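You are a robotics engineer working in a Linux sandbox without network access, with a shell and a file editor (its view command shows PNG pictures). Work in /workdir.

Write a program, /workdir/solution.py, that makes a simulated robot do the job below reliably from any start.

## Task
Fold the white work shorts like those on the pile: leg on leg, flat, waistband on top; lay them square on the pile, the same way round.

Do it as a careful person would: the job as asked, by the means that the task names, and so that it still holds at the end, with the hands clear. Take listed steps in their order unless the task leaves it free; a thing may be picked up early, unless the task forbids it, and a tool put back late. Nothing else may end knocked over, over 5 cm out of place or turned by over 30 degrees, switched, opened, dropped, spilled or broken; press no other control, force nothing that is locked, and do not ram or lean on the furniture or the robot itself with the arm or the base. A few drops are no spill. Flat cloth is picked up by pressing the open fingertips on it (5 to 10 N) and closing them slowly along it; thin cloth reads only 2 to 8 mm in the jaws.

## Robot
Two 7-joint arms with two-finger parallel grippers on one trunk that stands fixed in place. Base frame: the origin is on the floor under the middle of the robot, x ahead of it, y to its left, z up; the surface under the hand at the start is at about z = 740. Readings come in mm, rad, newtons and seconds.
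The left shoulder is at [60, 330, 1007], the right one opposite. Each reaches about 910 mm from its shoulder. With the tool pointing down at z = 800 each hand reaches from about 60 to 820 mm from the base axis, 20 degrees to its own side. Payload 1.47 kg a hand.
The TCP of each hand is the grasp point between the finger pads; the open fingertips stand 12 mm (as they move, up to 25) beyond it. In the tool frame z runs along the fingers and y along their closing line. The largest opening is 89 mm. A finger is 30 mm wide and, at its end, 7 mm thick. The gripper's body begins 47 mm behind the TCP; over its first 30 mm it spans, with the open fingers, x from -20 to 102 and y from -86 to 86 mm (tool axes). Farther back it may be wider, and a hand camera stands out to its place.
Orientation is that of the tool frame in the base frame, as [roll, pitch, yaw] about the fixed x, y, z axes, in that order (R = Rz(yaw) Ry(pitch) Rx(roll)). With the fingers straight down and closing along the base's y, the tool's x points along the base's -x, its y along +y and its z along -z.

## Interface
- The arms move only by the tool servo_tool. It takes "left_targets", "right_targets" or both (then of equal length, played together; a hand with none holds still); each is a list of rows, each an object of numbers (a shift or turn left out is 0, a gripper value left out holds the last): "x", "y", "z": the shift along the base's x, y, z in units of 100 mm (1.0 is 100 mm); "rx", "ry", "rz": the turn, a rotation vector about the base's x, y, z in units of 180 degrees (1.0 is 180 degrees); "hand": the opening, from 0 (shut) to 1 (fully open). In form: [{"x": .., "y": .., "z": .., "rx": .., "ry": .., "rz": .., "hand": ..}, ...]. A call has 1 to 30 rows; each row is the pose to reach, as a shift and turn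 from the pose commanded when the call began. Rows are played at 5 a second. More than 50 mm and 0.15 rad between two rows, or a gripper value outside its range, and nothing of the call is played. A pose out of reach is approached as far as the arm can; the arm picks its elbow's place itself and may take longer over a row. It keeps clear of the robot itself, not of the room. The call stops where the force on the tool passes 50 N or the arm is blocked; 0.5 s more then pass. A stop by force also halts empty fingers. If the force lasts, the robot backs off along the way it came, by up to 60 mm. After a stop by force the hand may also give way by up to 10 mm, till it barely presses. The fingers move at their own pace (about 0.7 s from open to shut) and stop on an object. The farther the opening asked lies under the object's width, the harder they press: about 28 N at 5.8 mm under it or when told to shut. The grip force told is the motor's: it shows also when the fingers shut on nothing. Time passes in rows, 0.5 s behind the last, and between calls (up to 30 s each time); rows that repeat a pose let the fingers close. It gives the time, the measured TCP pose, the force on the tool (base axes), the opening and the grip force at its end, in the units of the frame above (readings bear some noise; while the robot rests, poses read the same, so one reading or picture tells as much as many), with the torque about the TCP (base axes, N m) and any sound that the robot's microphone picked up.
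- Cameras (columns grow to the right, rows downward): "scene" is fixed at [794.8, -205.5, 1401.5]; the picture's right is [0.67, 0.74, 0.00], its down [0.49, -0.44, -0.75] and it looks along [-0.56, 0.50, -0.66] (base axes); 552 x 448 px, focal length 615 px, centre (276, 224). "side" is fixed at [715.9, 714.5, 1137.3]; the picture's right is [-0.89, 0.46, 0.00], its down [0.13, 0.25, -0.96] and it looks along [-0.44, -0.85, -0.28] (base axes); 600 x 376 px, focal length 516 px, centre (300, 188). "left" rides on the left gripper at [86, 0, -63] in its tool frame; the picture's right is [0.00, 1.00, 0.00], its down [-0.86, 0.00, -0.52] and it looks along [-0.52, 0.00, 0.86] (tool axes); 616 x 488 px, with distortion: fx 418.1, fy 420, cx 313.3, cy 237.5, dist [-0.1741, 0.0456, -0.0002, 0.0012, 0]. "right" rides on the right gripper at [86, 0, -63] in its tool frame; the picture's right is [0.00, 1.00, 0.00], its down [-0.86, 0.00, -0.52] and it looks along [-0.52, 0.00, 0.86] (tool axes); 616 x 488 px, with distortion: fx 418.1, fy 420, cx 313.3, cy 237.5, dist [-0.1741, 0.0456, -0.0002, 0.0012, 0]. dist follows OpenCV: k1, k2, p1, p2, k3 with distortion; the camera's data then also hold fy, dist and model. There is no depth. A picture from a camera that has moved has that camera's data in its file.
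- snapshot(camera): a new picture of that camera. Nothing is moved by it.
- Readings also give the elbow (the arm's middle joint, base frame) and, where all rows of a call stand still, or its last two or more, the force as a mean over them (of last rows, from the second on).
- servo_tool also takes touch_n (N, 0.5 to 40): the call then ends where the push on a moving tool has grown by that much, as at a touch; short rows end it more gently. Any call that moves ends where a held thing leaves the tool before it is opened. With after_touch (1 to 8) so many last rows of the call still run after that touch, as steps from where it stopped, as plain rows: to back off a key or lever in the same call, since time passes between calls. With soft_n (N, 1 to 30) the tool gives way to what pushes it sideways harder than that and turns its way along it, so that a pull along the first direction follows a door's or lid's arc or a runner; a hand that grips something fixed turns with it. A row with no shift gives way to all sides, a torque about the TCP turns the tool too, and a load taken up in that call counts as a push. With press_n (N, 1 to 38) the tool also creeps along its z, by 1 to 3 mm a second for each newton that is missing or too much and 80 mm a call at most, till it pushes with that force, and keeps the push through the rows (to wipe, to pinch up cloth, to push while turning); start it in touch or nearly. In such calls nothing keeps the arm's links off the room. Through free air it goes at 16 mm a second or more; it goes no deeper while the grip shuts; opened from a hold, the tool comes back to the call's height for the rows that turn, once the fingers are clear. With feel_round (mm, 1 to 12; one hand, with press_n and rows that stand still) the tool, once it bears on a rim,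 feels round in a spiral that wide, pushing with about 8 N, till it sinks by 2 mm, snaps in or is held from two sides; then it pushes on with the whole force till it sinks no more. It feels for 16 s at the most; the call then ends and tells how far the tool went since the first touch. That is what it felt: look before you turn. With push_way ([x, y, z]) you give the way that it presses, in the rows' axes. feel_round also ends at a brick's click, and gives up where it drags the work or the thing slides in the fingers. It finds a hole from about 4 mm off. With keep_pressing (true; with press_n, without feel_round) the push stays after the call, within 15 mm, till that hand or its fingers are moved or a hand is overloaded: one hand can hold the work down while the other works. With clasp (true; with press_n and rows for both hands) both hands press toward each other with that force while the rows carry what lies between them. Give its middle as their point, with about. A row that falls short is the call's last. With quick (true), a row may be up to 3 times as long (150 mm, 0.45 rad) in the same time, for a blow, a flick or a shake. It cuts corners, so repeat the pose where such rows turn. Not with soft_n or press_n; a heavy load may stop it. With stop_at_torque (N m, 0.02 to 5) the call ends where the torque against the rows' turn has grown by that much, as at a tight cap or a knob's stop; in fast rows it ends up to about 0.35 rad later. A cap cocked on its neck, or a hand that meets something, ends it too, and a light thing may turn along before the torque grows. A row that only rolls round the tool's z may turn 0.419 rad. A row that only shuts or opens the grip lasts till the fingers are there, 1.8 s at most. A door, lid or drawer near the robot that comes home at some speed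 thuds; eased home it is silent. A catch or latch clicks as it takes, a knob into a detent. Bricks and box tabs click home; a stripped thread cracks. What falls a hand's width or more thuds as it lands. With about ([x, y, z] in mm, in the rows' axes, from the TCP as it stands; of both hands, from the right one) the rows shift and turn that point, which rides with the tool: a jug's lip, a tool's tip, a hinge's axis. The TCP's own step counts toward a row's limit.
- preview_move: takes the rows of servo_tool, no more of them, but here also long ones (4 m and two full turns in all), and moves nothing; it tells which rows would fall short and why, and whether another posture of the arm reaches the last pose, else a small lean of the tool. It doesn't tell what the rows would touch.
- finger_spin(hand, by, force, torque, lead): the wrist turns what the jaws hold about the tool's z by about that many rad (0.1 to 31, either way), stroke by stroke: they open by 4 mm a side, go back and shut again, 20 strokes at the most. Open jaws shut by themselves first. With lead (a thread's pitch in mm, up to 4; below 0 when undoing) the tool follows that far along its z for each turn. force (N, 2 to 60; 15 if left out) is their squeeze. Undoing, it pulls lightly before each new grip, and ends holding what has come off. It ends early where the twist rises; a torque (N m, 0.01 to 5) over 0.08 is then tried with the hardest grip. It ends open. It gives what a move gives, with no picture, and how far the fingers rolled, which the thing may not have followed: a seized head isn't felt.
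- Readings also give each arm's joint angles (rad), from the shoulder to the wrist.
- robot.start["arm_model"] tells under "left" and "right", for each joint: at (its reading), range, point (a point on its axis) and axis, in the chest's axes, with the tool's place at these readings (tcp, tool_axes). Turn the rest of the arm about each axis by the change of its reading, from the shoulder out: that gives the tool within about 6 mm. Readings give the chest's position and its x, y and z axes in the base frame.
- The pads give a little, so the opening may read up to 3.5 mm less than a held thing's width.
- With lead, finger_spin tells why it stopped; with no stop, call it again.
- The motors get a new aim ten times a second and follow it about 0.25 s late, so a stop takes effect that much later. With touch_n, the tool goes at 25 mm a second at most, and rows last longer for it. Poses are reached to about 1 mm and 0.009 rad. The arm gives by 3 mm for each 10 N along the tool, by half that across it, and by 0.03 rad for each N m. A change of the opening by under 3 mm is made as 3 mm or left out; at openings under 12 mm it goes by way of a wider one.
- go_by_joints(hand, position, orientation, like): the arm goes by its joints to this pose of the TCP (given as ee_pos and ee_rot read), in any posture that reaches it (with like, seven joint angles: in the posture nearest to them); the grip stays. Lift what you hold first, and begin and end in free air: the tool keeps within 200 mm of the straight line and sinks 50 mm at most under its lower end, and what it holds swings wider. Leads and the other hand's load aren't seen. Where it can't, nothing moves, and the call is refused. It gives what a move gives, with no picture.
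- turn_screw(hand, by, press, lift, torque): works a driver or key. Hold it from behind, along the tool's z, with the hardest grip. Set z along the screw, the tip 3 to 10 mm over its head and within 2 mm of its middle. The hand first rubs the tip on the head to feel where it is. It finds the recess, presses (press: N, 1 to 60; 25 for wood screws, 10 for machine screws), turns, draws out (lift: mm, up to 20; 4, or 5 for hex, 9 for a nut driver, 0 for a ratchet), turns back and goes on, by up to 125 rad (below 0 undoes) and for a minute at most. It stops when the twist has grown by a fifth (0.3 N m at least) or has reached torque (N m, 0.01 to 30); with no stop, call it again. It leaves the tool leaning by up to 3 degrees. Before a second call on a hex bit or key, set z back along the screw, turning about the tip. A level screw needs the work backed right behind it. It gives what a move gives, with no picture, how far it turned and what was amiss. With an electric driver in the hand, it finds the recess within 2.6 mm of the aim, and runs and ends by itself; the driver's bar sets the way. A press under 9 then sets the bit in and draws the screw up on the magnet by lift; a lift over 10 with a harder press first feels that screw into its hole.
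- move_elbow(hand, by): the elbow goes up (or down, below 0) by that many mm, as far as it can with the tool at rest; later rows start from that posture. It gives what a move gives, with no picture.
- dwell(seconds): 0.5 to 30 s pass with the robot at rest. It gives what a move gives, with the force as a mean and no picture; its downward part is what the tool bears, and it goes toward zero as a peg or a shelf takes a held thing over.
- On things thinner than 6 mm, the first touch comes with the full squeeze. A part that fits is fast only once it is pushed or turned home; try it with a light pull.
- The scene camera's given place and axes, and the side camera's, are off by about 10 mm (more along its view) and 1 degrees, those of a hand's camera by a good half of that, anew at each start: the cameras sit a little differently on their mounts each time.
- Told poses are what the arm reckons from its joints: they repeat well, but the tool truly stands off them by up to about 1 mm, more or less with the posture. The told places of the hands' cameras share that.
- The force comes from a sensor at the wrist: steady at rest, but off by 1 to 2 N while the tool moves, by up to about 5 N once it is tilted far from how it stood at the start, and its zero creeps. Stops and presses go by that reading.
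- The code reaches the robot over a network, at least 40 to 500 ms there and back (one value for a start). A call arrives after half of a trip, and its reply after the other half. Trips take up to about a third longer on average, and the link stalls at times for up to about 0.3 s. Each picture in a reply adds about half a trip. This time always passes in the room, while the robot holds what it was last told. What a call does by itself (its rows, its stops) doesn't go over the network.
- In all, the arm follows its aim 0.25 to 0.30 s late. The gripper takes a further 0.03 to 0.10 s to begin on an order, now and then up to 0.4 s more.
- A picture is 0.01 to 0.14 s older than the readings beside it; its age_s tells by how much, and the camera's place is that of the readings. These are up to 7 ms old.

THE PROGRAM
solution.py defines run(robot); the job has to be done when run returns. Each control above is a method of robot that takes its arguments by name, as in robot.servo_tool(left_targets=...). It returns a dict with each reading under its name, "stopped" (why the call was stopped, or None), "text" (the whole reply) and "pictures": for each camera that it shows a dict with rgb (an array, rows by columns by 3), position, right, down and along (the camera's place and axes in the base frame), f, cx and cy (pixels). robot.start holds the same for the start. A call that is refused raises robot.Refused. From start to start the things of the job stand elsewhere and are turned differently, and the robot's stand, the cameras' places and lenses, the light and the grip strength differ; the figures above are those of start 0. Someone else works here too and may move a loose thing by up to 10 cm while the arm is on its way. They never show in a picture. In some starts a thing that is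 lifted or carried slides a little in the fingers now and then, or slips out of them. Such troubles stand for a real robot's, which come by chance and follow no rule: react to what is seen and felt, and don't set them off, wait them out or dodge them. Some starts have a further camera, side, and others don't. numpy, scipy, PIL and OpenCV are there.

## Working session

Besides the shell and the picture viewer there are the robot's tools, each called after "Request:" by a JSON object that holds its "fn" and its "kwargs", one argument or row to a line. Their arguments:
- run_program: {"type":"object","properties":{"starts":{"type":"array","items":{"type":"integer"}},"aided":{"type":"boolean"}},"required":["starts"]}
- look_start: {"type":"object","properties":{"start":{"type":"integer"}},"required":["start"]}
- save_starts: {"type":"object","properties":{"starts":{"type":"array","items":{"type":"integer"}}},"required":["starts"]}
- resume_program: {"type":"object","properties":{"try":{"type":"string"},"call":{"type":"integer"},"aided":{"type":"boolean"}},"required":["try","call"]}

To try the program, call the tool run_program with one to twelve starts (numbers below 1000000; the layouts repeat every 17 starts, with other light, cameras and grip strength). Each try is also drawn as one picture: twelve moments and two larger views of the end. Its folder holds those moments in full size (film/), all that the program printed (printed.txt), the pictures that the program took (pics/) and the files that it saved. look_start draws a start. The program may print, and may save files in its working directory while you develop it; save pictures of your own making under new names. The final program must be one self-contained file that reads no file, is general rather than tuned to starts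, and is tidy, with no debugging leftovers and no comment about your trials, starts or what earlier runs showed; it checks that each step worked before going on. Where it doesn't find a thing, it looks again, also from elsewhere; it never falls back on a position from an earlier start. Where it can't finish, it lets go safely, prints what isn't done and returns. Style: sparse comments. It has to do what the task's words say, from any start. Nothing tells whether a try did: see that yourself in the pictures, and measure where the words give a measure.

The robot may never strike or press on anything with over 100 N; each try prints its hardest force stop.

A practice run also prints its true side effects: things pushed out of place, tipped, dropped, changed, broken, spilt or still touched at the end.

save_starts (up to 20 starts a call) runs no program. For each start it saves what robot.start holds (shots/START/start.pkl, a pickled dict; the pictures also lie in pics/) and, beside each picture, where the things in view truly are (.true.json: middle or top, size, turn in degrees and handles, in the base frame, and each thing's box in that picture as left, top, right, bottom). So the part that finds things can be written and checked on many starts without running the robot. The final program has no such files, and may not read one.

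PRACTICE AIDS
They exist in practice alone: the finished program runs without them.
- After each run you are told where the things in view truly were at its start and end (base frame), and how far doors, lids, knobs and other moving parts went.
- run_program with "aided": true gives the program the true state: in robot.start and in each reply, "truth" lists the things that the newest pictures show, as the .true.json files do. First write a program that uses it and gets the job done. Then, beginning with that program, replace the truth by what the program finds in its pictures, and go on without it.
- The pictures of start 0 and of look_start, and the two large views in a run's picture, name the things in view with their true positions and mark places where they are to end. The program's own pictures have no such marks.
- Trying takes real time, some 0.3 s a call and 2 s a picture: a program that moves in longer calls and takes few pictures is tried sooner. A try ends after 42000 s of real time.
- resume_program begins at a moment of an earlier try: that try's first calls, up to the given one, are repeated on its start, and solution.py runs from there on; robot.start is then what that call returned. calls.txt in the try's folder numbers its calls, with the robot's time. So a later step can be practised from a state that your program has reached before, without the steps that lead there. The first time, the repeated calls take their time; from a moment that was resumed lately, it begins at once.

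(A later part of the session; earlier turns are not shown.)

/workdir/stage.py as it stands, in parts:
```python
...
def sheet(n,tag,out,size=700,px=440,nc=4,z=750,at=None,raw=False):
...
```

View /workdir/pics/a.png

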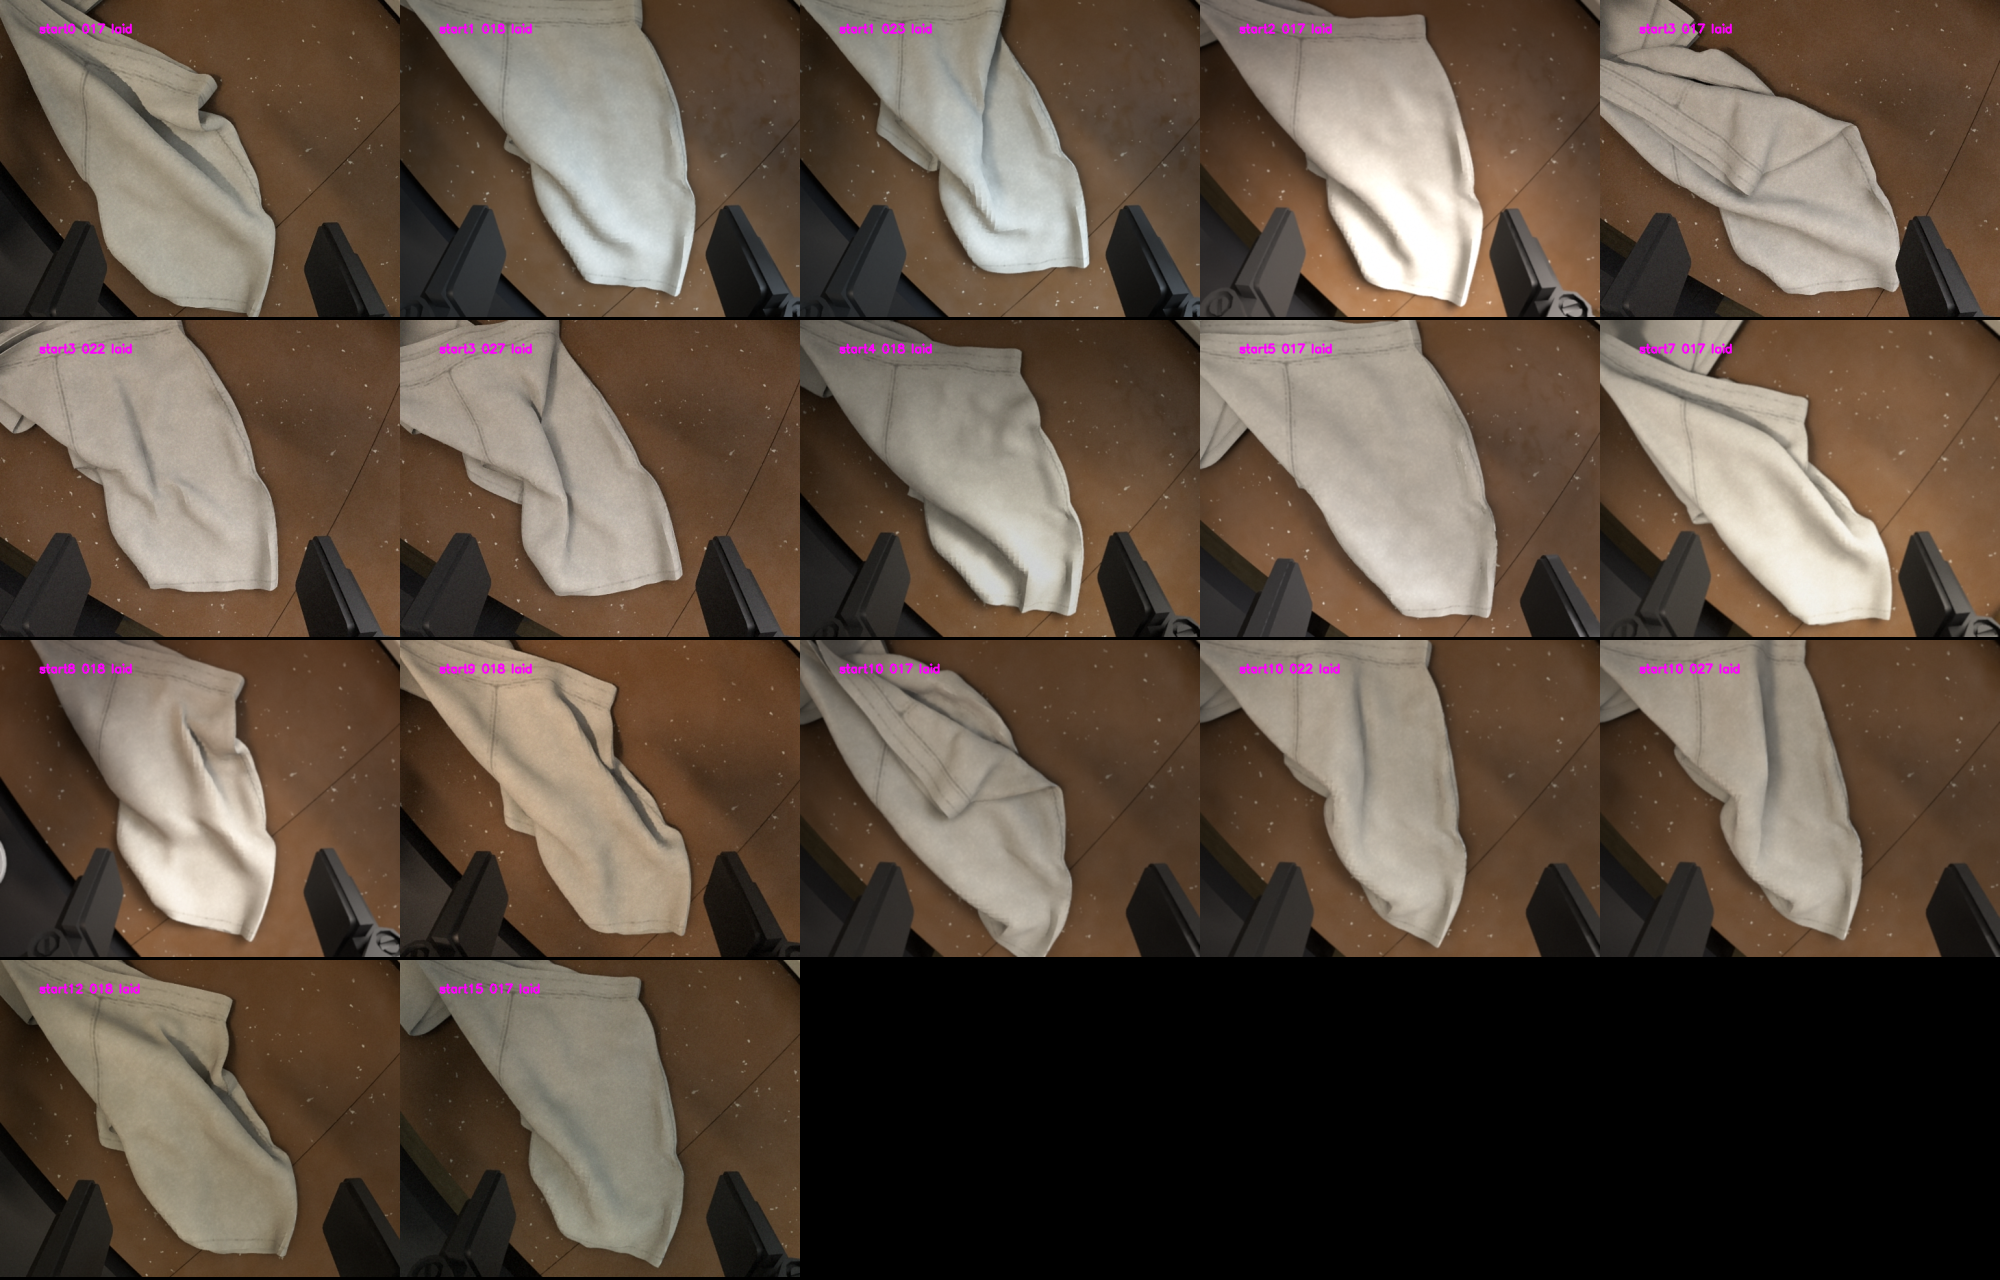

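View /workdir/pics/b.png

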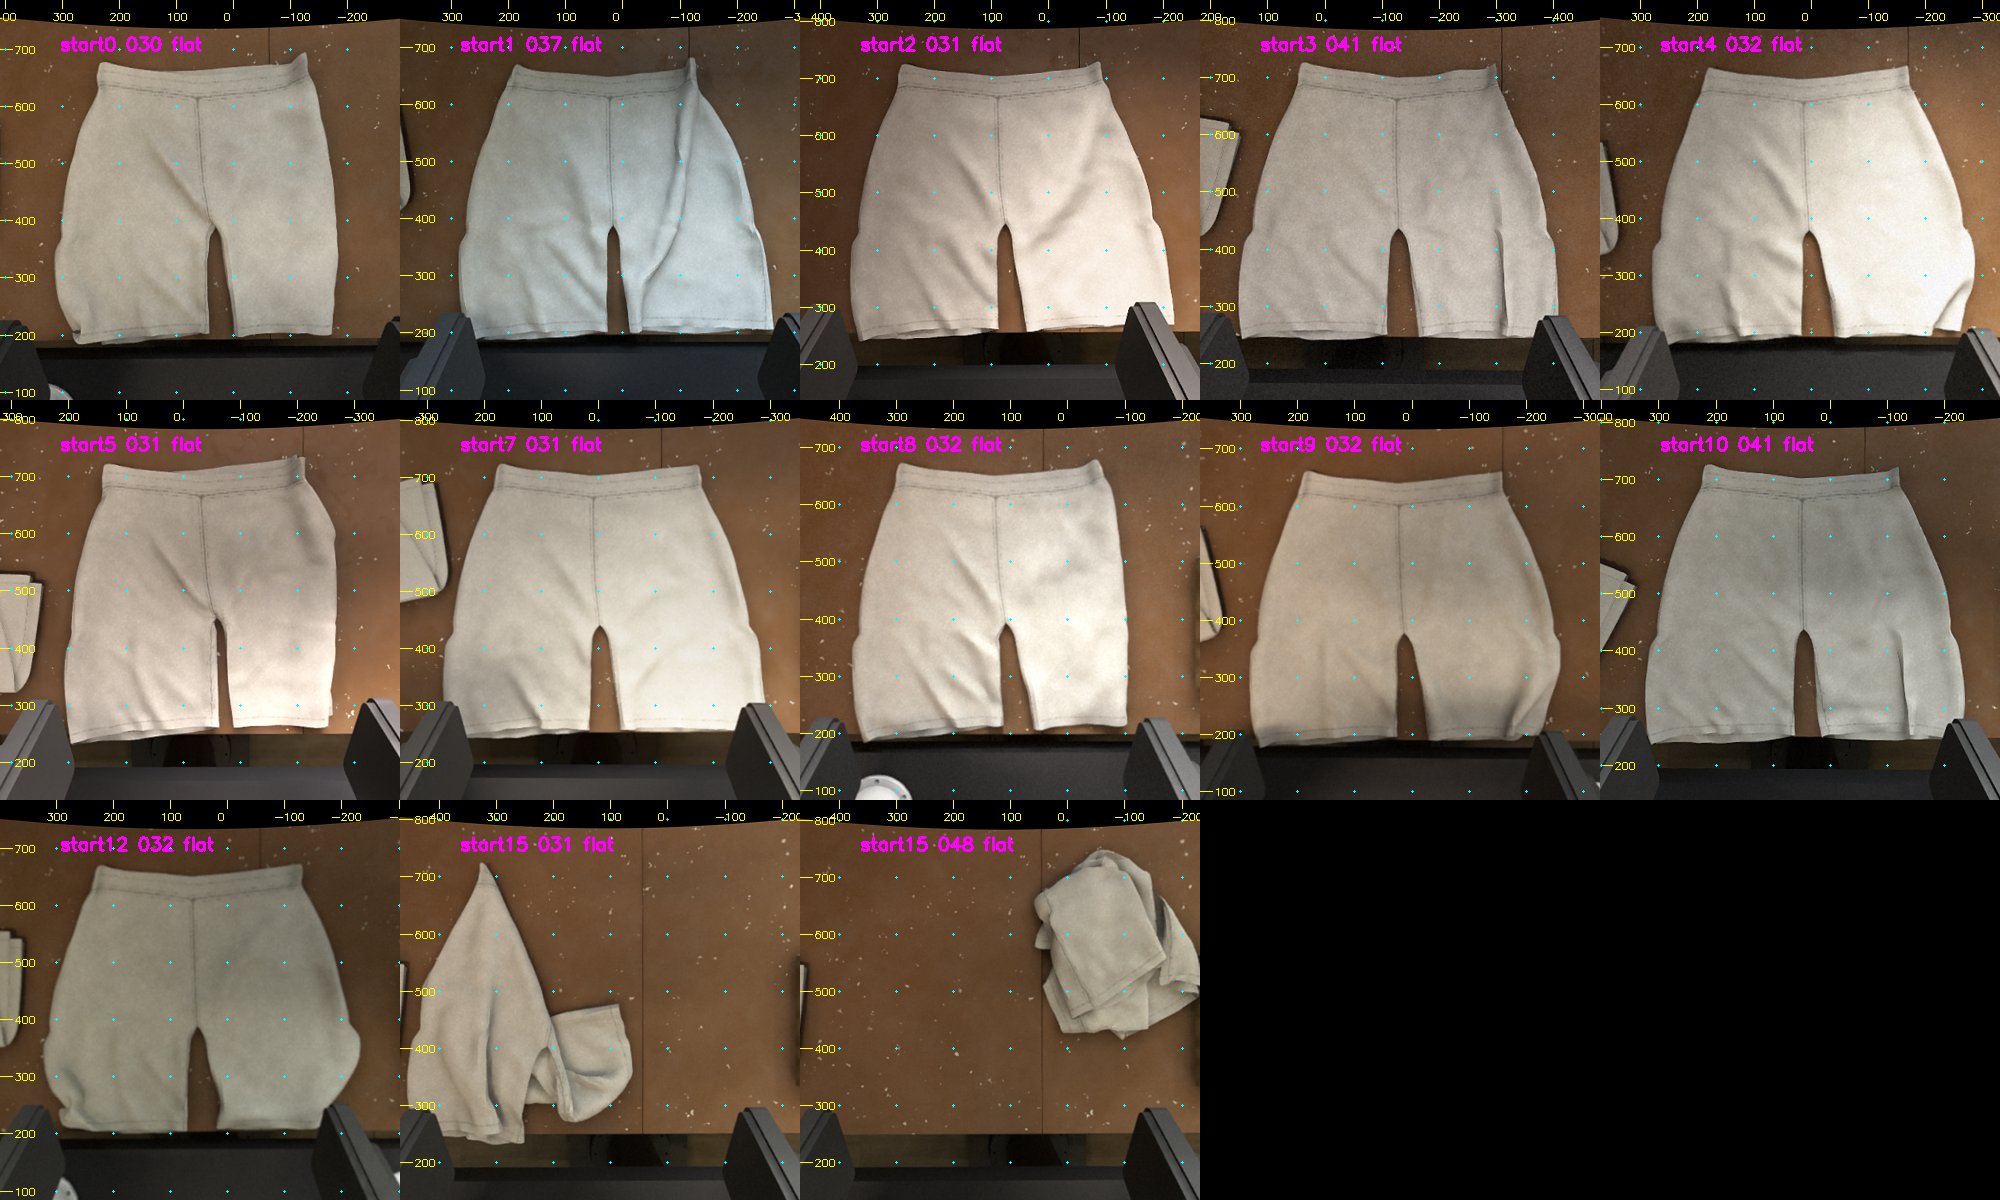

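```bash
cd /workdir && ls && cat lib.py
```

```text
b3.py
dry.py
kin.py
lib.py
log.txt
mk.sh
mont.py
pics
runs
shots
show.py
solution.py
stage.py
start0
t1.py
t2.py
tools.py
vis.py
import numpy as np, time, pickle, cv2, traceback
from scipy.spatial.transform import Rotation as Rot

_LOG = open('log.txt', 'w')
import builtins
def print(*a, **k): builtins.print(*a, file=_LOG, flush=True)
HANDS = ('left', 'right')
SHOULDER = {'left': np.array([60., 330.]), 'right': np.array([60., -330.])}
FLIP = Rot.from_euler('x', np.pi)
TABLE = 740.
def unit(v): return np.array(v, float) / np.linalg.norm(v)
def vec(a): return np.array([np.cos(a), np.sin(a)])
def ang(v): return np.arctan2(v[1], v[0])
def wrap(a, per=2 * np.pi): return (a + per / 2) % per - per / 2
def azim(h, p): return ang(np.array(p[:2]) - SHOULDER[h])
def orient(s): return Rot.from_rotvec([s[5], -s[4], 0]) * Rot.from_euler('z', s[3]) * FLIP
def pose(xy, z, yaw, lean=(0, 0)): return np.array([xy[0], xy[1], z, yaw, lean[0], lean[1]], float)
def other(h): return 'left' if h == 'right' else 'right'
def shorts(r): return next((t for t in r.get('truth', []) if t['name'] == 'white work shorts'), None)

def wrist_gap(h, s):
    z = orient(s).apply([0, 0, 1]); d = s[:3] - 247 * z - np.r_[SHOULDER[h], 1007]
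    a = d @ z
    return np.hypot(a, np.linalg.norm(d - a * z) - 76)
def reach(h, s, limit=615):
    s = s.copy(); u = vec(azim(h, s))
    for _ in range(40):
        if wrist_gap(h, s) < limit or np.hypot(*s[4:]) > 1.6: break
        s[4:] += .04 * u
    return s

FINGERS = [np.array([[0, 300], [150, 300], [200, 345], [200, 488], [0, 488]]), np.array([[616, 300], [470, 300], [420, 345], [420, 488], [616, 488]])]
def project(c, P):
    Q = np.asarray(P, float) - c['position']
    z = np.maximum(Q @ c['along'], 1)
    x, y = Q @ c['right'] / z, Q @ c['down'] / z
    k1, k2, p1, p2, k3 = c['dist']; r2 = np.minimum(x * x + y * y, 4)
    g = 1 + r2 * (k1 + r2 * (k2 + r2 * k3))
    x, y = x * g + 2 * p1 * x * y + p2 * (r2 + 2 * x * x), y * g + p1 * (r2 + 2 * y * y) + 2 * p2 * x * y
    return np.stack([c['cx'] + c['f'] * x, c['cy'] + c['fy'] * y], -1)
def ground(c, uv, z):
    K = np.array([[c['f'], 0, c['cx']], [0, c['fy'], c['cy']], [0, 0, 1]])
    n = cv2.undistortPoints(np.asarray(uv, float).reshape(-1, 1, 2), K, np.array(c['dist']))[:, 0]
    d = c['along'] + n[:, :1] * c['right'] + n[:, 1:] * c['down']
    return (c['position'] + d * (z - c['position'][2]) / np.minimum(d[:, 2:], -.05))[:, :2]
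def disk(n): return cv2.getStructuringElement(cv2.MORPH_ELLIPSE, (n, n))
def cloth_mask(c, x0):
    L = np.log(cv2.GaussianBlur(c['rgb'].astype(np.float32), (0, 0), .9) + 4)
    tint, blue = L[..., 0] - L[..., 2], L[..., 2]
    uv = np.stack(np.meshgrid(np.arange(616), np.arange(488)), -1)
    x = ground(c, uv, TABLE)[:, 0].reshape(488, 616)
    on = (x > x0 + 6) & (x < x0 + 640)
    near = cv2.fillPoly(np.zeros(on.shape, np.uint8), FINGERS, 1) > 0
    wood = on & ~near & (tint > .42)
    t, tb = np.median(tint[wood]), np.median(blue[wood])
    pale = on & ~near & (tint < t - .3) & (blue > tb + .3)
    if pale.sum() < 500: return np.zeros(on.shape, np.uint8)
    w, wb = np.median(tint[pale]), np.median(blue[pale])
    m = (tint < .55 * w + .45 * t) & (blue > np.where(on & ~near, min(tb + .1, wb - .9), wb - .42)) & (x < x0 + 640)
    m = cv2.morphologyEx(m.astype(np.uint8), cv2.MORPH_OPEN, disk(5))
    return m
def outline(c, x0, at, z=750):
    m = cloth_mask(c, x0); p = tuple(map(float, project(c, [at[0], at[1], z])))
    cs = [k for k in cv2.findContours(m, cv2.RETR_EXTERNAL, cv2.CHAIN_APPROX_NONE)[0] if cv2.contourArea(k) > 2000]
    k = max(cs, key=lambda k: cv2.pointPolygonTest(k, p, True))
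    return ground(c, k[:, 0], z)

BODY = np.array([[x, y, z] for x in (-20, 102) for y in (-86, 86) for z in (-47, -77)] + [[x, y, -200] for x in (-65, 65) for y in (-65, 65)], float)
def hold(h, xy, z, yaw, lean=(0, 0), limit=632, floor=752):
    s = pose(xy, z, yaw, lean); u = vec(azim(h, xy))
    for _ in range(50):
        s[:3] = np.r_[xy[0], xy[1], z] - 22 * orient(s).apply([0, 0, 1])
        if wrist_gap(h, s) < limit or s[4:] @ u > 1.2: break
        s[4:] += .03 * u
    s[2] += max(0, floor - s[2] - orient(s).apply(BODY)[:, 2].min())
    return s
def left_of(v): return np.array([-v[1], v[0]])
def extreme(O, near, d, r=45):
    k = np.linalg.norm(O - near[:2], axis=1) < r
    return O[k][np.argmax(O[k] @ d)] if k.any() else np.array(near[:2])

class Bot:
    def __init__(s, robot):
        s.r = robot; s.last = robot.start; s.t0 = time.time(); s.log = []; s.together = False
    def at(s, h):
        p = np.array(s.last[h + '_ee_pos'], float); R = Rot.from_euler('xyz', s.last[h + '_ee_rot'])
        z = R.apply([0, 0, 1]); a = np.arccos(np.clip(-z[2], -1, 1))
        lean = a * z[:2] / max(np.hypot(*z[:2]), 1e-9)
        x = (Rot.from_rotvec([lean[1], -lean[0], 0]).inv() * R).apply([1, 0, 0])
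        az = azim(h, p)
        return np.r_[p, az + wrap(ang(x) - az), lean]
    def width(s, h): return s.last[h + '_width']
    def report(s, tag=''):
        r = s.last
        print(tag, 't', r['time'], 'real', round(time.time() - s.t0), *[f"\n   {h[0]} {np.round(s.at(h),2).tolist()} F{r[h+'_wrist_force']} w{r[h+'_width']} g{r[h+'_gripper_force']} q{np.round(r[h+'_joint angles'],1).tolist()}" for h in HANDS], flush=True)
        for l in r['text'].split('\n'):
            if not l.startswith(('left_', 'right_', 'time', 'chest', 'left joints', 'right joints')): print('   !', l)
    def play(s, rows, grip={}, tag='', **kw):
        n = max(len(v) for v in rows.values())
        for i0 in range(0, n, 30):
            args = {}
            for h, rr in rows.items():
                s0 = s.at(h); inv = orient(s0).inv(); out = []
                for i in range(i0, min(n, i0 + 30)):
                    q = rr[min(i, len(rr) - 1)]
                    d = dict(zip(('x', 'y', 'z', 'rx', 'ry', 'rz'), map(float, np.r_[(q[:3] - s0[:3]) / 100, (orient(q) * inv).as_rotvec() / np.pi])))
                    if h in grip: d['hand'] = float(grip[h])
                    out.append(d)
                args[h + '_targets'] = out
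            s.last = s.r.servo_tool(**args, **kw); s.report(tag)
            if s.last['stopped']: return False
        return True
    def move(s, *ways, step=46, grip={}, tag='', **kw):
        cur = {h: s.at(h) for w in ways for h in w}; rows = {h: [] for h in cur}
        turn = .42 if kw.get('quick') else .135
        for w in ways:
            n = 1
            for h, g in w.items():
                d = g - cur[h]
                n = max(n, int(np.ceil(np.linalg.norm(d[:3]) / step)), int(np.ceil(np.linalg.norm(d[3:]) * 1.15 / turn)))
            for h in cur:
                g = w.get(h, cur[h])
                rows[h] += [cur[h] + (g - cur[h]) * (i + 1) / n for i in range(n)]; cur[h] = g
        return s.play(rows, grip, tag, **kw)
    def fast(s, *ways, step=120, **kw): return s.move(*ways, step=step, quick=True, **kw)
    def grip(s, **g):
        s.last = s.r.servo_tool(**{h + '_targets': [{'hand': v}] for h, v in g.items()}); s.report('grip')
    def home(s):
        for h in HANDS:
            g = s.park(h)
            try:
                s.last = s.r.go_by_joints(hand=h, position=g[:3].tolist(), orientation=orient(g).as_euler('xyz').tolist(), like=[0, -.3, 0, 1.9, 0, 1.3, 0]); s.report('home')
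            except s.r.Refused as e: print('refused', e)
    def park(s, h): return pose([400, SHOULDER[h][1] * 1.1], 1150, 0, (.54, 0))
    def eye(s, h, xy, height, yaw=None):
        a = azim(h, xy) if yaw is None else yaw
        return pose(np.array(xy) - 41 * vec(a), TABLE + height - 98, a, .542 * vec(a))
    def snap(s, *cams, tag=''):
        for c in cams:
            r = s.r.snapshot(camera=c)
            if shorts(r): s.truth = shorts(r)
        print('snap', tag, cams, {k: s.truth[k] for k in ('own_corners', 'neck', 'lies_open', 'top_z')} if hasattr(s, 'truth') else '')
        return r['pictures'][c]
    def C(s): return np.array(s.truth['own_corners'] + [s.truth['neck']])
    def jaw(s, h, xy, d, z=850, lean=(0, 0), prefer=None):
        a = azim(h, xy) if prefer is None else prefer
        p = pose(xy, 768, a + wrap(ang(d) + np.pi / 2 - a, np.pi), lean)
        side = vec(p[3]); side *= np.sign(side @ vec(azim(h, xy)))
        for _ in range(20):
            if wrist_gap(h, p) < 635: break
            p[4:] += .03 * side
        p[:2] -= 25 * p[4:]; p[2] = z
        return p
    def tip(s, h): p = s.at(h); return p[:3] + 22 * orient(p).apply([0, 0, 1])
    def pinch(s, P, w0=.55, zgo=783, force=7, also={}):
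        def at(z): return {h: np.r_[p[:2], z, p[3:]] for h, p in P.items()}
        s.fast({**also, **{h: reach(h, np.r_[p[:2], max(p[2], min(s.at(h)[2], p[2] + 60)), p[3:]], 640) for h, p in P.items()}}, at(zgo + 25), at(zgo), grip={h: w0 for h in P}, tag='over')
        for h in P: s.move({h: at(752)[h]}, step=5, touch_n=4, tag='touch')
        s.last = s.r.servo_tool(**{h + '_targets': [{'hand': 0}] for h in P}, press_n=force) if len(P) == 1 or s.together else [s.r.servo_tool(**{h + '_targets': [{'hand': 0}]}, press_n=force) for h in P][-1]
        s.report('pinch')
    def release(s, away, w=.45):
        s.grip(**{h: w for h in away})
        s.move({h: reach(h, s.at(h) + np.r_[np.array(d) * 25, 30, 0, 0, 0], 640) for h, d in away.items()}, {h: reach(h, s.at(h) + np.r_[np.array(d) * 30, 120, 0, 0, 0], 640) for h, d in away.items()}, tag='off')
    def look(s, h, xy, height=560, tag='', yaw=None, rest=True):
        g = {h: reach(h, s.eye(h, xy, height, yaw), 640)}
        if rest: g[other(h)] = s.park(other(h)) + [-50, np.sign(SHOULDER[other(h)][1]) * 100, 0, 0, 0, 0]
        s.fast(g, grip={k: 1 for k in g}, tag='look')
        return s.snap(h, tag=tag)
```

```bash
cd /workdir && cat b3.py && cat stage.py && cat tools.py
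```

```text
START = {0: 493.8, 1: 400.4, 2: 434.3, 3: 385.5, 4: 459.7, 5: 423.3, 6: 415.6, 7: 431.2, 8: 386.4, 9: 418.8, 10: 428.4, 11: 384.7, 12: 395.2, 13: 419.0, 14: 434.0, 15: 399.7, 16: 423.8}
LAY = {0: (190, 60), 1: (190, 40), 2: (240, 80), 3: (240, -130), 4: (190, 20), 5: (240, -30), 7: (240, 0), 8: (190, 120), 9: (190, 20), 10: (240, 50), 12: (190, 50), 15: (240, 120)}
def run(robot):
    b = Bot(robot)
    k = min(START, key=lambda k: abs(START[k] - robot.start['left_ee_pos'][0]))
    i = list(LAY).index(k); x0, yc = LAY[k]
    b.truth = shorts(robot.start); C = b.C(); c = np.array(b.truth['centre'])
    pile = max((t for t in robot.start['truth'] if t['name'].startswith('folded')), key=lambda t: t['centre'][2])
    pc = np.array(pile['centre'][:2]); f = vec(np.radians(pile['yaw'] + 90)); l = left_of(f)
    b.home()
    b.fast({'left': b.eye('left', pc, 450), 'right': b.eye('right', c[:2], 420)}); b.snap('left', 'right')
    d = unit((C[3] - c)[:2])
    b.fast({'right': b.park('right')})
    b.pinch({'left': b.jaw('left', C[3][:2] + d * 3, d, 900)})
    yaw0 = b.at('left')[3] + wrap(np.pi / 2 - ang(d))
    t = b.tip('left'); xl = x0 + 230; yl = yc - 30
    yaw = [-1.2, -1.6][i % 2]
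    H = lambda x, y, z, yaw, lean=(0, 0): {'left': hold('left', [x, y], z, yaw, lean, 622)}
    for n in range(3):
        if n == 0:
            b.move(H(t[0], t[1], 870, b.at('left')[3]), H(xl, yl - 170, 1395, yaw), tag='lift')
            ways = [H(xl, yl + 130, 1130, yaw)] + ([H(xl + 150, yl + 200, 1090, yaw), H(xl + 100, yl + 330, 950, yaw, (0, -.25))] if i % 3 else []) + [H(xl, yl + 430, 860, yaw, (0, -.5))]
        else:
            yaw += .5
            ways = [H(xl, yl + 200, 1150, yaw), H(xl + 170, yl + 200, 1110, yaw), H(xl + 120, yl + 330, 950, yaw, (0, -.25)), H(xl, yl + 430, 860, yaw, (0, -.5))]
        b.move(*ways, tag='lay')
        im = b.look('right', [xl + 40, yl + 70], 420, 'laid', rest=False)
        C = b.C(); d = unit((C[4] - C[2])[:2]); e = unit((C[1] - C[2])[:2]); e = unit(e - d * (e @ d))
        m = cloth_mask(im, x0); uv = project(im, C[2] + np.c_[[45 * vec(a) for a in np.linspace(0, 6.2, 36)], np.zeros(36)]).astype(int)
        free = 1 - m[np.clip(uv[:, 1], 0, 487), np.clip(uv[:, 0], 0, 615)].mean(); print('free', n, free)
        if free > .42: break
        if n < 2: b.fast({'right': b.park('right')})
    if free > .42: b.pinch({'right': b.jaw('right', C[2][:2] + d * 4 + e * 8, d)})
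    else: b.pinch({'right': b.jaw('right', C[2][:2] + d * 18 + e * 10, d)}, w0=.36, zgo=795, force=5)
    yaws = {'left': yaw0, 'right': b.at('right')[3] + wrap(np.pi / 2 - ang(d))}
    xb = min(x0 + 485, 60 + np.sqrt(850 ** 2 - (330 - yc + 165) ** 2) + 15) if yc > -60 else x0 + 485
    for n in range(2):
        def both(x, z, half, lean): return {h: hold(h, [x, yc + sg * half], z, yaws[h], (lean, 0), 622) for h, sg in (('left', 1), ('right', -1))}
        T = {h: b.tip(h) for h in HANDS}; mid = (T['left'] + T['right'])[:2] / 2
        b.move({h: hold(h, T[h][:2] + unit(mid - T[h][:2]) * 15 - [20, 0], 880, b.at(h)[3]) for h in HANDS}, both(x0 + 60, 1235, 148, .2), tag='up')
        b.move(both(x0 + 60, 1235, 190, .2), step=5, touch_n=5, tag='stretch')
        half = (b.tip('left')[1] - b.tip('right')[1]) / 2 - 3
        b.move(both(xb - 490, 1215, half, .1), both(xb - 240, 955, half, 0), both(xb - 15, 762, half, 0), tag='layflat')
        b.release({'left': (.5, .8), 'right': (.5, -.8)})
        h = 'left' if yc > -60 else 'right'
        im = b.look(h, [xb - 300, yc], 610, 'flat', yaw=0)
        O = outline(im, x0, [xb - 150, yc])
        C = b.C(); u = unit((C[3] - C[2])[:2]); v = -left_of(u)
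        A, B = extreme(O, C[3], u + v), extreme(O, C[2], v - u)
        if b.truth['lies_open'] > .76 or n: break
        b.pinch({'left': b.jaw('left', A - u * 2 - v * 14, u), 'right': b.jaw('right', B + u * 2 - v * 14, u)})
        yaws = {h: b.at(h)[3] + wrap(np.pi / 2 - ang(u)) for h in HANDS}
    if b.truth['lies_open'] < .7: return
    H1 = extreme(O, C[1], -u - v); print('corners', A, B, H1)
    # the waist corner
    b.pinch({h: b.jaw(h, A - u * 2 - v * 14, u)})
    s = b.at(h); p = b.tip(h)[:2]; q = B + u * 16 - v * 14; r = np.linalg.norm(p - q) / 2
    b.move(*[{h: hold(h, (p + q) / 2 + (p - q) / 2 * np.cos(t) - v * 20 * np.sin(t), 762 + (r - 35) * np.sin(t), s[3])} for t in np.linspace(0, np.pi, 7)[1:]], tag='fold')
    b.release({h: -u})
    im = b.look(h, [xb - 330, yc - 30], 560, 'band folded', yaw=0)
    O = outline(im, x0, [xb - 150, yc - 100]); C = b.C()
    near = O[np.linalg.norm(O - C[0][:2], axis=1) < 60]
    d = unit(C[0][:2] - near.mean(0)) if len(near) else u
    p = extreme(O, C[0], d); d = unit(p - near.mean(0)) if len(near) else u
    e = unit(-u - v); print('hem', p, d)
    b.pinch({h: b.jaw(h, p - d * 8, d)})
    s = b.at(h); p = b.tip(h)[:2]; q = H1 - e * 22 - u * [0, 15][i % 2]; turn = wrap(ang(e) - ang(-d))
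    b.move(*[{h: hold(h, p + (q - p) * (1 - np.cos(t)) / 2, 766 + 165 * np.sin(t), s[3] + turn * t / np.pi)} for t in np.linspace(0, np.pi, 7)[1:]], tag='hem')
    b.release({h: e * .6})
    im = b.look(h, [xb - 330, yc - 130], 520, 'half', yaw=0)
    O = outline(im, x0, [xb - 150, yc - 100])
    # the cross fold
    top = np.percentile((O @ v)[np.abs((O - B) @ u - 100) < 60], 85)
    band = O[np.abs(O @ v - (top - 262)) < 12]
    K, S = band[np.argmax(band @ u)], band[np.argmin(band @ u)]
    K, S = K + v * (top - 262 - K @ v), S + v * (top - 262 - S @ v); print('rail', K, S, np.linalg.norm(K - S))
    across = i // 2 % 2
    b.together = i % 4 == 0
    P = {'left': b.jaw('left', K - u * 16, v, prefer=1), 'right': b.jaw('right', S + u * 6, u) if across else b.jaw('right', S + u * 18, v, prefer=1)}
    try: b.pinch(P, w0=.75)
    except robot.Refused as ex:
        print('refused', ex); b.together = False; b.pinch(P, w0=.75)
    T = {h: b.tip(h)[:2] for h in HANDS}; Y = {h: b.at(h)[3] - ang(v) for h in HANDS}; gap = np.linalg.norm(T['left'] - T['right'])
    def rail(Kp, psi, z, gap, lean=0):
        g = vec(psi); w = left_of(g)
        return {'left': hold('left', Kp, z, Y['left'] + psi, lean * g), 'right': hold('right', Kp - w * gap, z, Y['right'] + psi, lean * g, 640)}
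    b.move(rail(T['left'], ang(v), 850, gap), rail(T['left'] + v * 40, ang(v), 1085, gap), tag='railup')
    b.move(rail(T['left'] + v * 40 + u * 45, ang(v), 1085, gap + 45), step=4, touch_n=3.5, tag='railstretch') if i % 3 else None
    gap = np.linalg.norm((b.tip('left') - b.tip('right'))[:2]) - (3 if i % 3 else 0); print('gap', gap)
    b.snap('scene', 'side')
    K = pc - 131 * f + 143 * l; psi = ang(f); side = vec(min(psi, 0) + np.pi / 2)
    def short(s, lim):
        for off in np.arange(0, 400, 5.):
            if np.linalg.norm(K + s * f - gap * l - off * side - SHOULDER['right']) < lim: return off
        return off
    path = [(290, 1070, 925), (275, 1035, 925), (190, 945, 915), (100, 860, 900), (25, 800, 885), (0, 792, 880)]
    offs = [short(s, lim) for s, z, lim in path]; print('offs', offs)
    mode = i % 3
    use = offs if mode == 0 else [max(offs)] * len(path)
    ways = [rail(K + s * f - o * side, psi, z, gap, .5 * (1 - s / 290)) for (s, z, lim), o in zip(path, use)]
    b.move(ways[0], tag='above'); b.snap('scene', 'side')
    b.move(*ways[1:], tag='onto'); b.snap('scene', 'side')
    if mode == 1: b.move(rail(K - offs[-1] * side, psi, 797, gap, .5), step=25, tag='sideways')
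    b.release({h: -f for h in HANDS}, .4)
    left = use[-1] if mode != 1 else offs[-1]
    im = b.look('left', pc - side * left / 2 - f * 30, 480, 'laid on pile')
    if left > 20:
        p = K + 15 * l - 8 * f - left * side + f * 95
        b.pinch({'left': b.jaw('left', p - l * 6, l, 900)}, w0=.8, zgo=818)
        s = b.at('left'); p = b.tip('left')[:2]
        b.move({'left': hold('left', p + side * 15, 800, s[3])}, {'left': hold('left', p + side * (left - 20), 795, s[3])}, step=20, tag='drag')
        b.release({'left': l}, .5)
        b.look('left', pc - f * 30, 480, 'end')
    b.snap('scene', 'side')
import sys, glob, os, re, numpy as np, cv2
from tools import *
def runs_of(n): return sorted(glob.glob(f'runs/{n}_*'),key=lambda s:int(s.split('start')[-1]))
def handpics(run):
    return [f for f in sorted(glob.glob(run+'/pics/*.png')) if ('left' in f or 'right' in f) and not os.path.basename(f).startswith('000')]
def tagged(run):
    fs=[f for f in sorted(glob.glob(run+'/pics/*.png')) if not os.path.basename(f).startswith('000')]; out=[]
    for l in open(run+'/log.txt'):
        m=re.match(r"snap (.*?) ?\((.*?)\)",l)
        if m:
            for c in re.findall(r"'(\w+)'",m.group(2)):
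                if fs and c in os.path.basename(fs[0]): out.append((m.group(1),fs.pop(0),l))
    return out
def top(f, z=750, size=700, res=1.6, at=None):
    c=load(f); p=c['position']+c['along']*(z-c['position'][2])/c['along'][2]
    if at is not None: p=p+np.r_[at,0]
    x1,y1=p[0]+size/2,p[1]+size/2
    return gridlines(ortho(c,x1-size,x1,y1-size,y1,z,res),x1,y1,res,100)
def sheet(n,tag,out,size=700,px=440,nc=4,z=750,at=None,raw=False):
    ims=[]
    for r in runs_of(n):
        for t,f,l in tagged(r):
            if t not in tag.split('|'): continue
            im=load(f)['rgb'] if raw else top(f,z,size,size/px,at)
            cv2.putText(im,r.split('_')[-1]+' '+os.path.basename(f)[:3]+' '+t,(60,50),0,.6,(255,0,255),2); ims.append(im)
    save(out,grid(ims,nc,px,int(px*.8) if raw else px))
import numpy as np, cv2, json, glob, os, sys
def load(path):
    d=json.load(open(path[:-4]+'.json'))
    d={k:(np.array(v,float) if isinstance(v,list) else v) for k,v in d.items()}
    d['rgb']=cv2.imread(path)[:,:,::-1].copy()
    return d
def project(c,P):
    Q=np.asarray(P,float)-c['position']
    z=Q@c['along']; z=np.where(z>1,z,1e-3)
    x=Q@c['right']/z; y=Q@c['down']/z
    if 'dist' in c:
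        k1,k2,p1,p2,k3=c['dist']; r2=np.minimum(x*x+y*y,4)
        g=1+k1*r2+k2*r2*r2+k3*r2**3
        x,y=x*g+2*p1*x*y+p2*(r2+2*x*x), y*g+p1*(r2+2*y*y)+2*p2*x*y
    return np.stack([c['cx']+c['f']*x,c['cy']+c.get('fy',c['f'])*y],-1)
def ortho(c,x0,x1,y0,y1,z,res=1.0):
    # robot's view: up = +x, left = +y
    xs=np.arange(x1,x0,-res); ys=np.arange(y1,y0,-res)
    X,Y=np.meshgrid(xs,ys,indexing='ij')
    uv=project(c,np.stack([X,Y,np.full_like(X,z)],-1)).astype(np.float32)
    return cv2.remap(c['rgb'],uv[...,0],uv[...,1],cv2.INTER_CUBIC)
def gridlines(im,x1,y1,res=1.0,step=50):
    im=im.copy()
    h,w=im.shape[:2]
    for x in np.arange(np.floor(x1/step)*step,x1-h*res,-step):
        r=int((x1-x)/res); cv2.line(im,(0,r),(12,r),(255,255,0)); cv2.putText(im,str(int(x)),(14,r+4),0,.35,(255,255,0))
        for y in np.arange(np.floor(y1/step)*step,y1-w*res,-step):
            cv2.circle(im,(int((y1-y)/res),r),1,(0,255,255),-1)
    for y in np.arange(np.floor(y1/step)*step,y1-w*res,-step):
        q=int((y1-y)/res); cv2.line(im,(q,0),(q,8),(255,255,0)); cv2.putText(im,str(int(y)),(q-10,20),0,.35,(255,255,0))
    return im
def save(p,im): cv2.imwrite(p,im[:,:,::-1] if im.ndim==3 else im)
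def grid(ims,nc,w=None,h=None):
    w=w or ims[0].shape[1]; h=h or ims[0].shape[0]
    out=[]
    for i in ims:
        s=min(w/i.shape[1],h/i.shape[0]); i=cv2.resize(i,None,fx=s,fy=s,interpolation=cv2.INTER_AREA)
        if i.ndim==2: i=np.dstack([i]*3)
        o=np.zeros((h,w,3),np.uint8); o[:i.shape[0],:i.shape[1]]=i[:h,:w]; out.append(o)
    while len(out)%nc: out.append(np.zeros_like(out[0]))
    return np.vstack([np.hstack(out[i:i+nc]) for i in range(0,len(out),nc)])
if __name__=='__main__':
    # tools.py run [ncols] [width] [filter...]
    run=sorted(glob.glob(f'runs/{sys.argv[1]}*'))[-1]; nc=int(sys.argv[2]); w=int(sys.argv[3])
    fs=sorted(glob.glob(run+'/pics/*.png'))
    if len(sys.argv)>4:
        lo,hi=int(sys.argv[4]),int(sys.argv[5]); fs=[f for f in fs if lo<=int(os.path.basename(f).split('_')[0])<=hi]
    if len(sys.argv)>6: fs=[f for f in fs if sys.argv[6] in f]
    ims=[]
    for f in fs:
        im=cv2.imread(f)[:,:,::-1].copy()
        if os.path.exists(f[:-4]+'.json'):
            c=json.load(open(f[:-4]+'.json'))
            if c['down'][2]>0.3 and ('left' in f or 'right' in f): im=im[::-1,::-1].copy()
        cv2.putText(im,os.path.basename(f)[:-4],(10,30),0,1,(255,255,0),2); ims.append(im)
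    save('pics/v.png',grid(ims,nc,w,int(w*.8)))
    print(run,len(ims))
```

```bash
cd /workdir && python -c "
from stage import *
sheet('007','band folded','pics/s1.png',size=750,px=440,at=(40,0))
sheet('007','half','pics/s2.png',size=750,px=440,at=(40,0))
sheet('007','laid on pile|end','pics/s3.png',size=650,px=440,z=780,at=(40,0))
"
```

```text
(no output)
```

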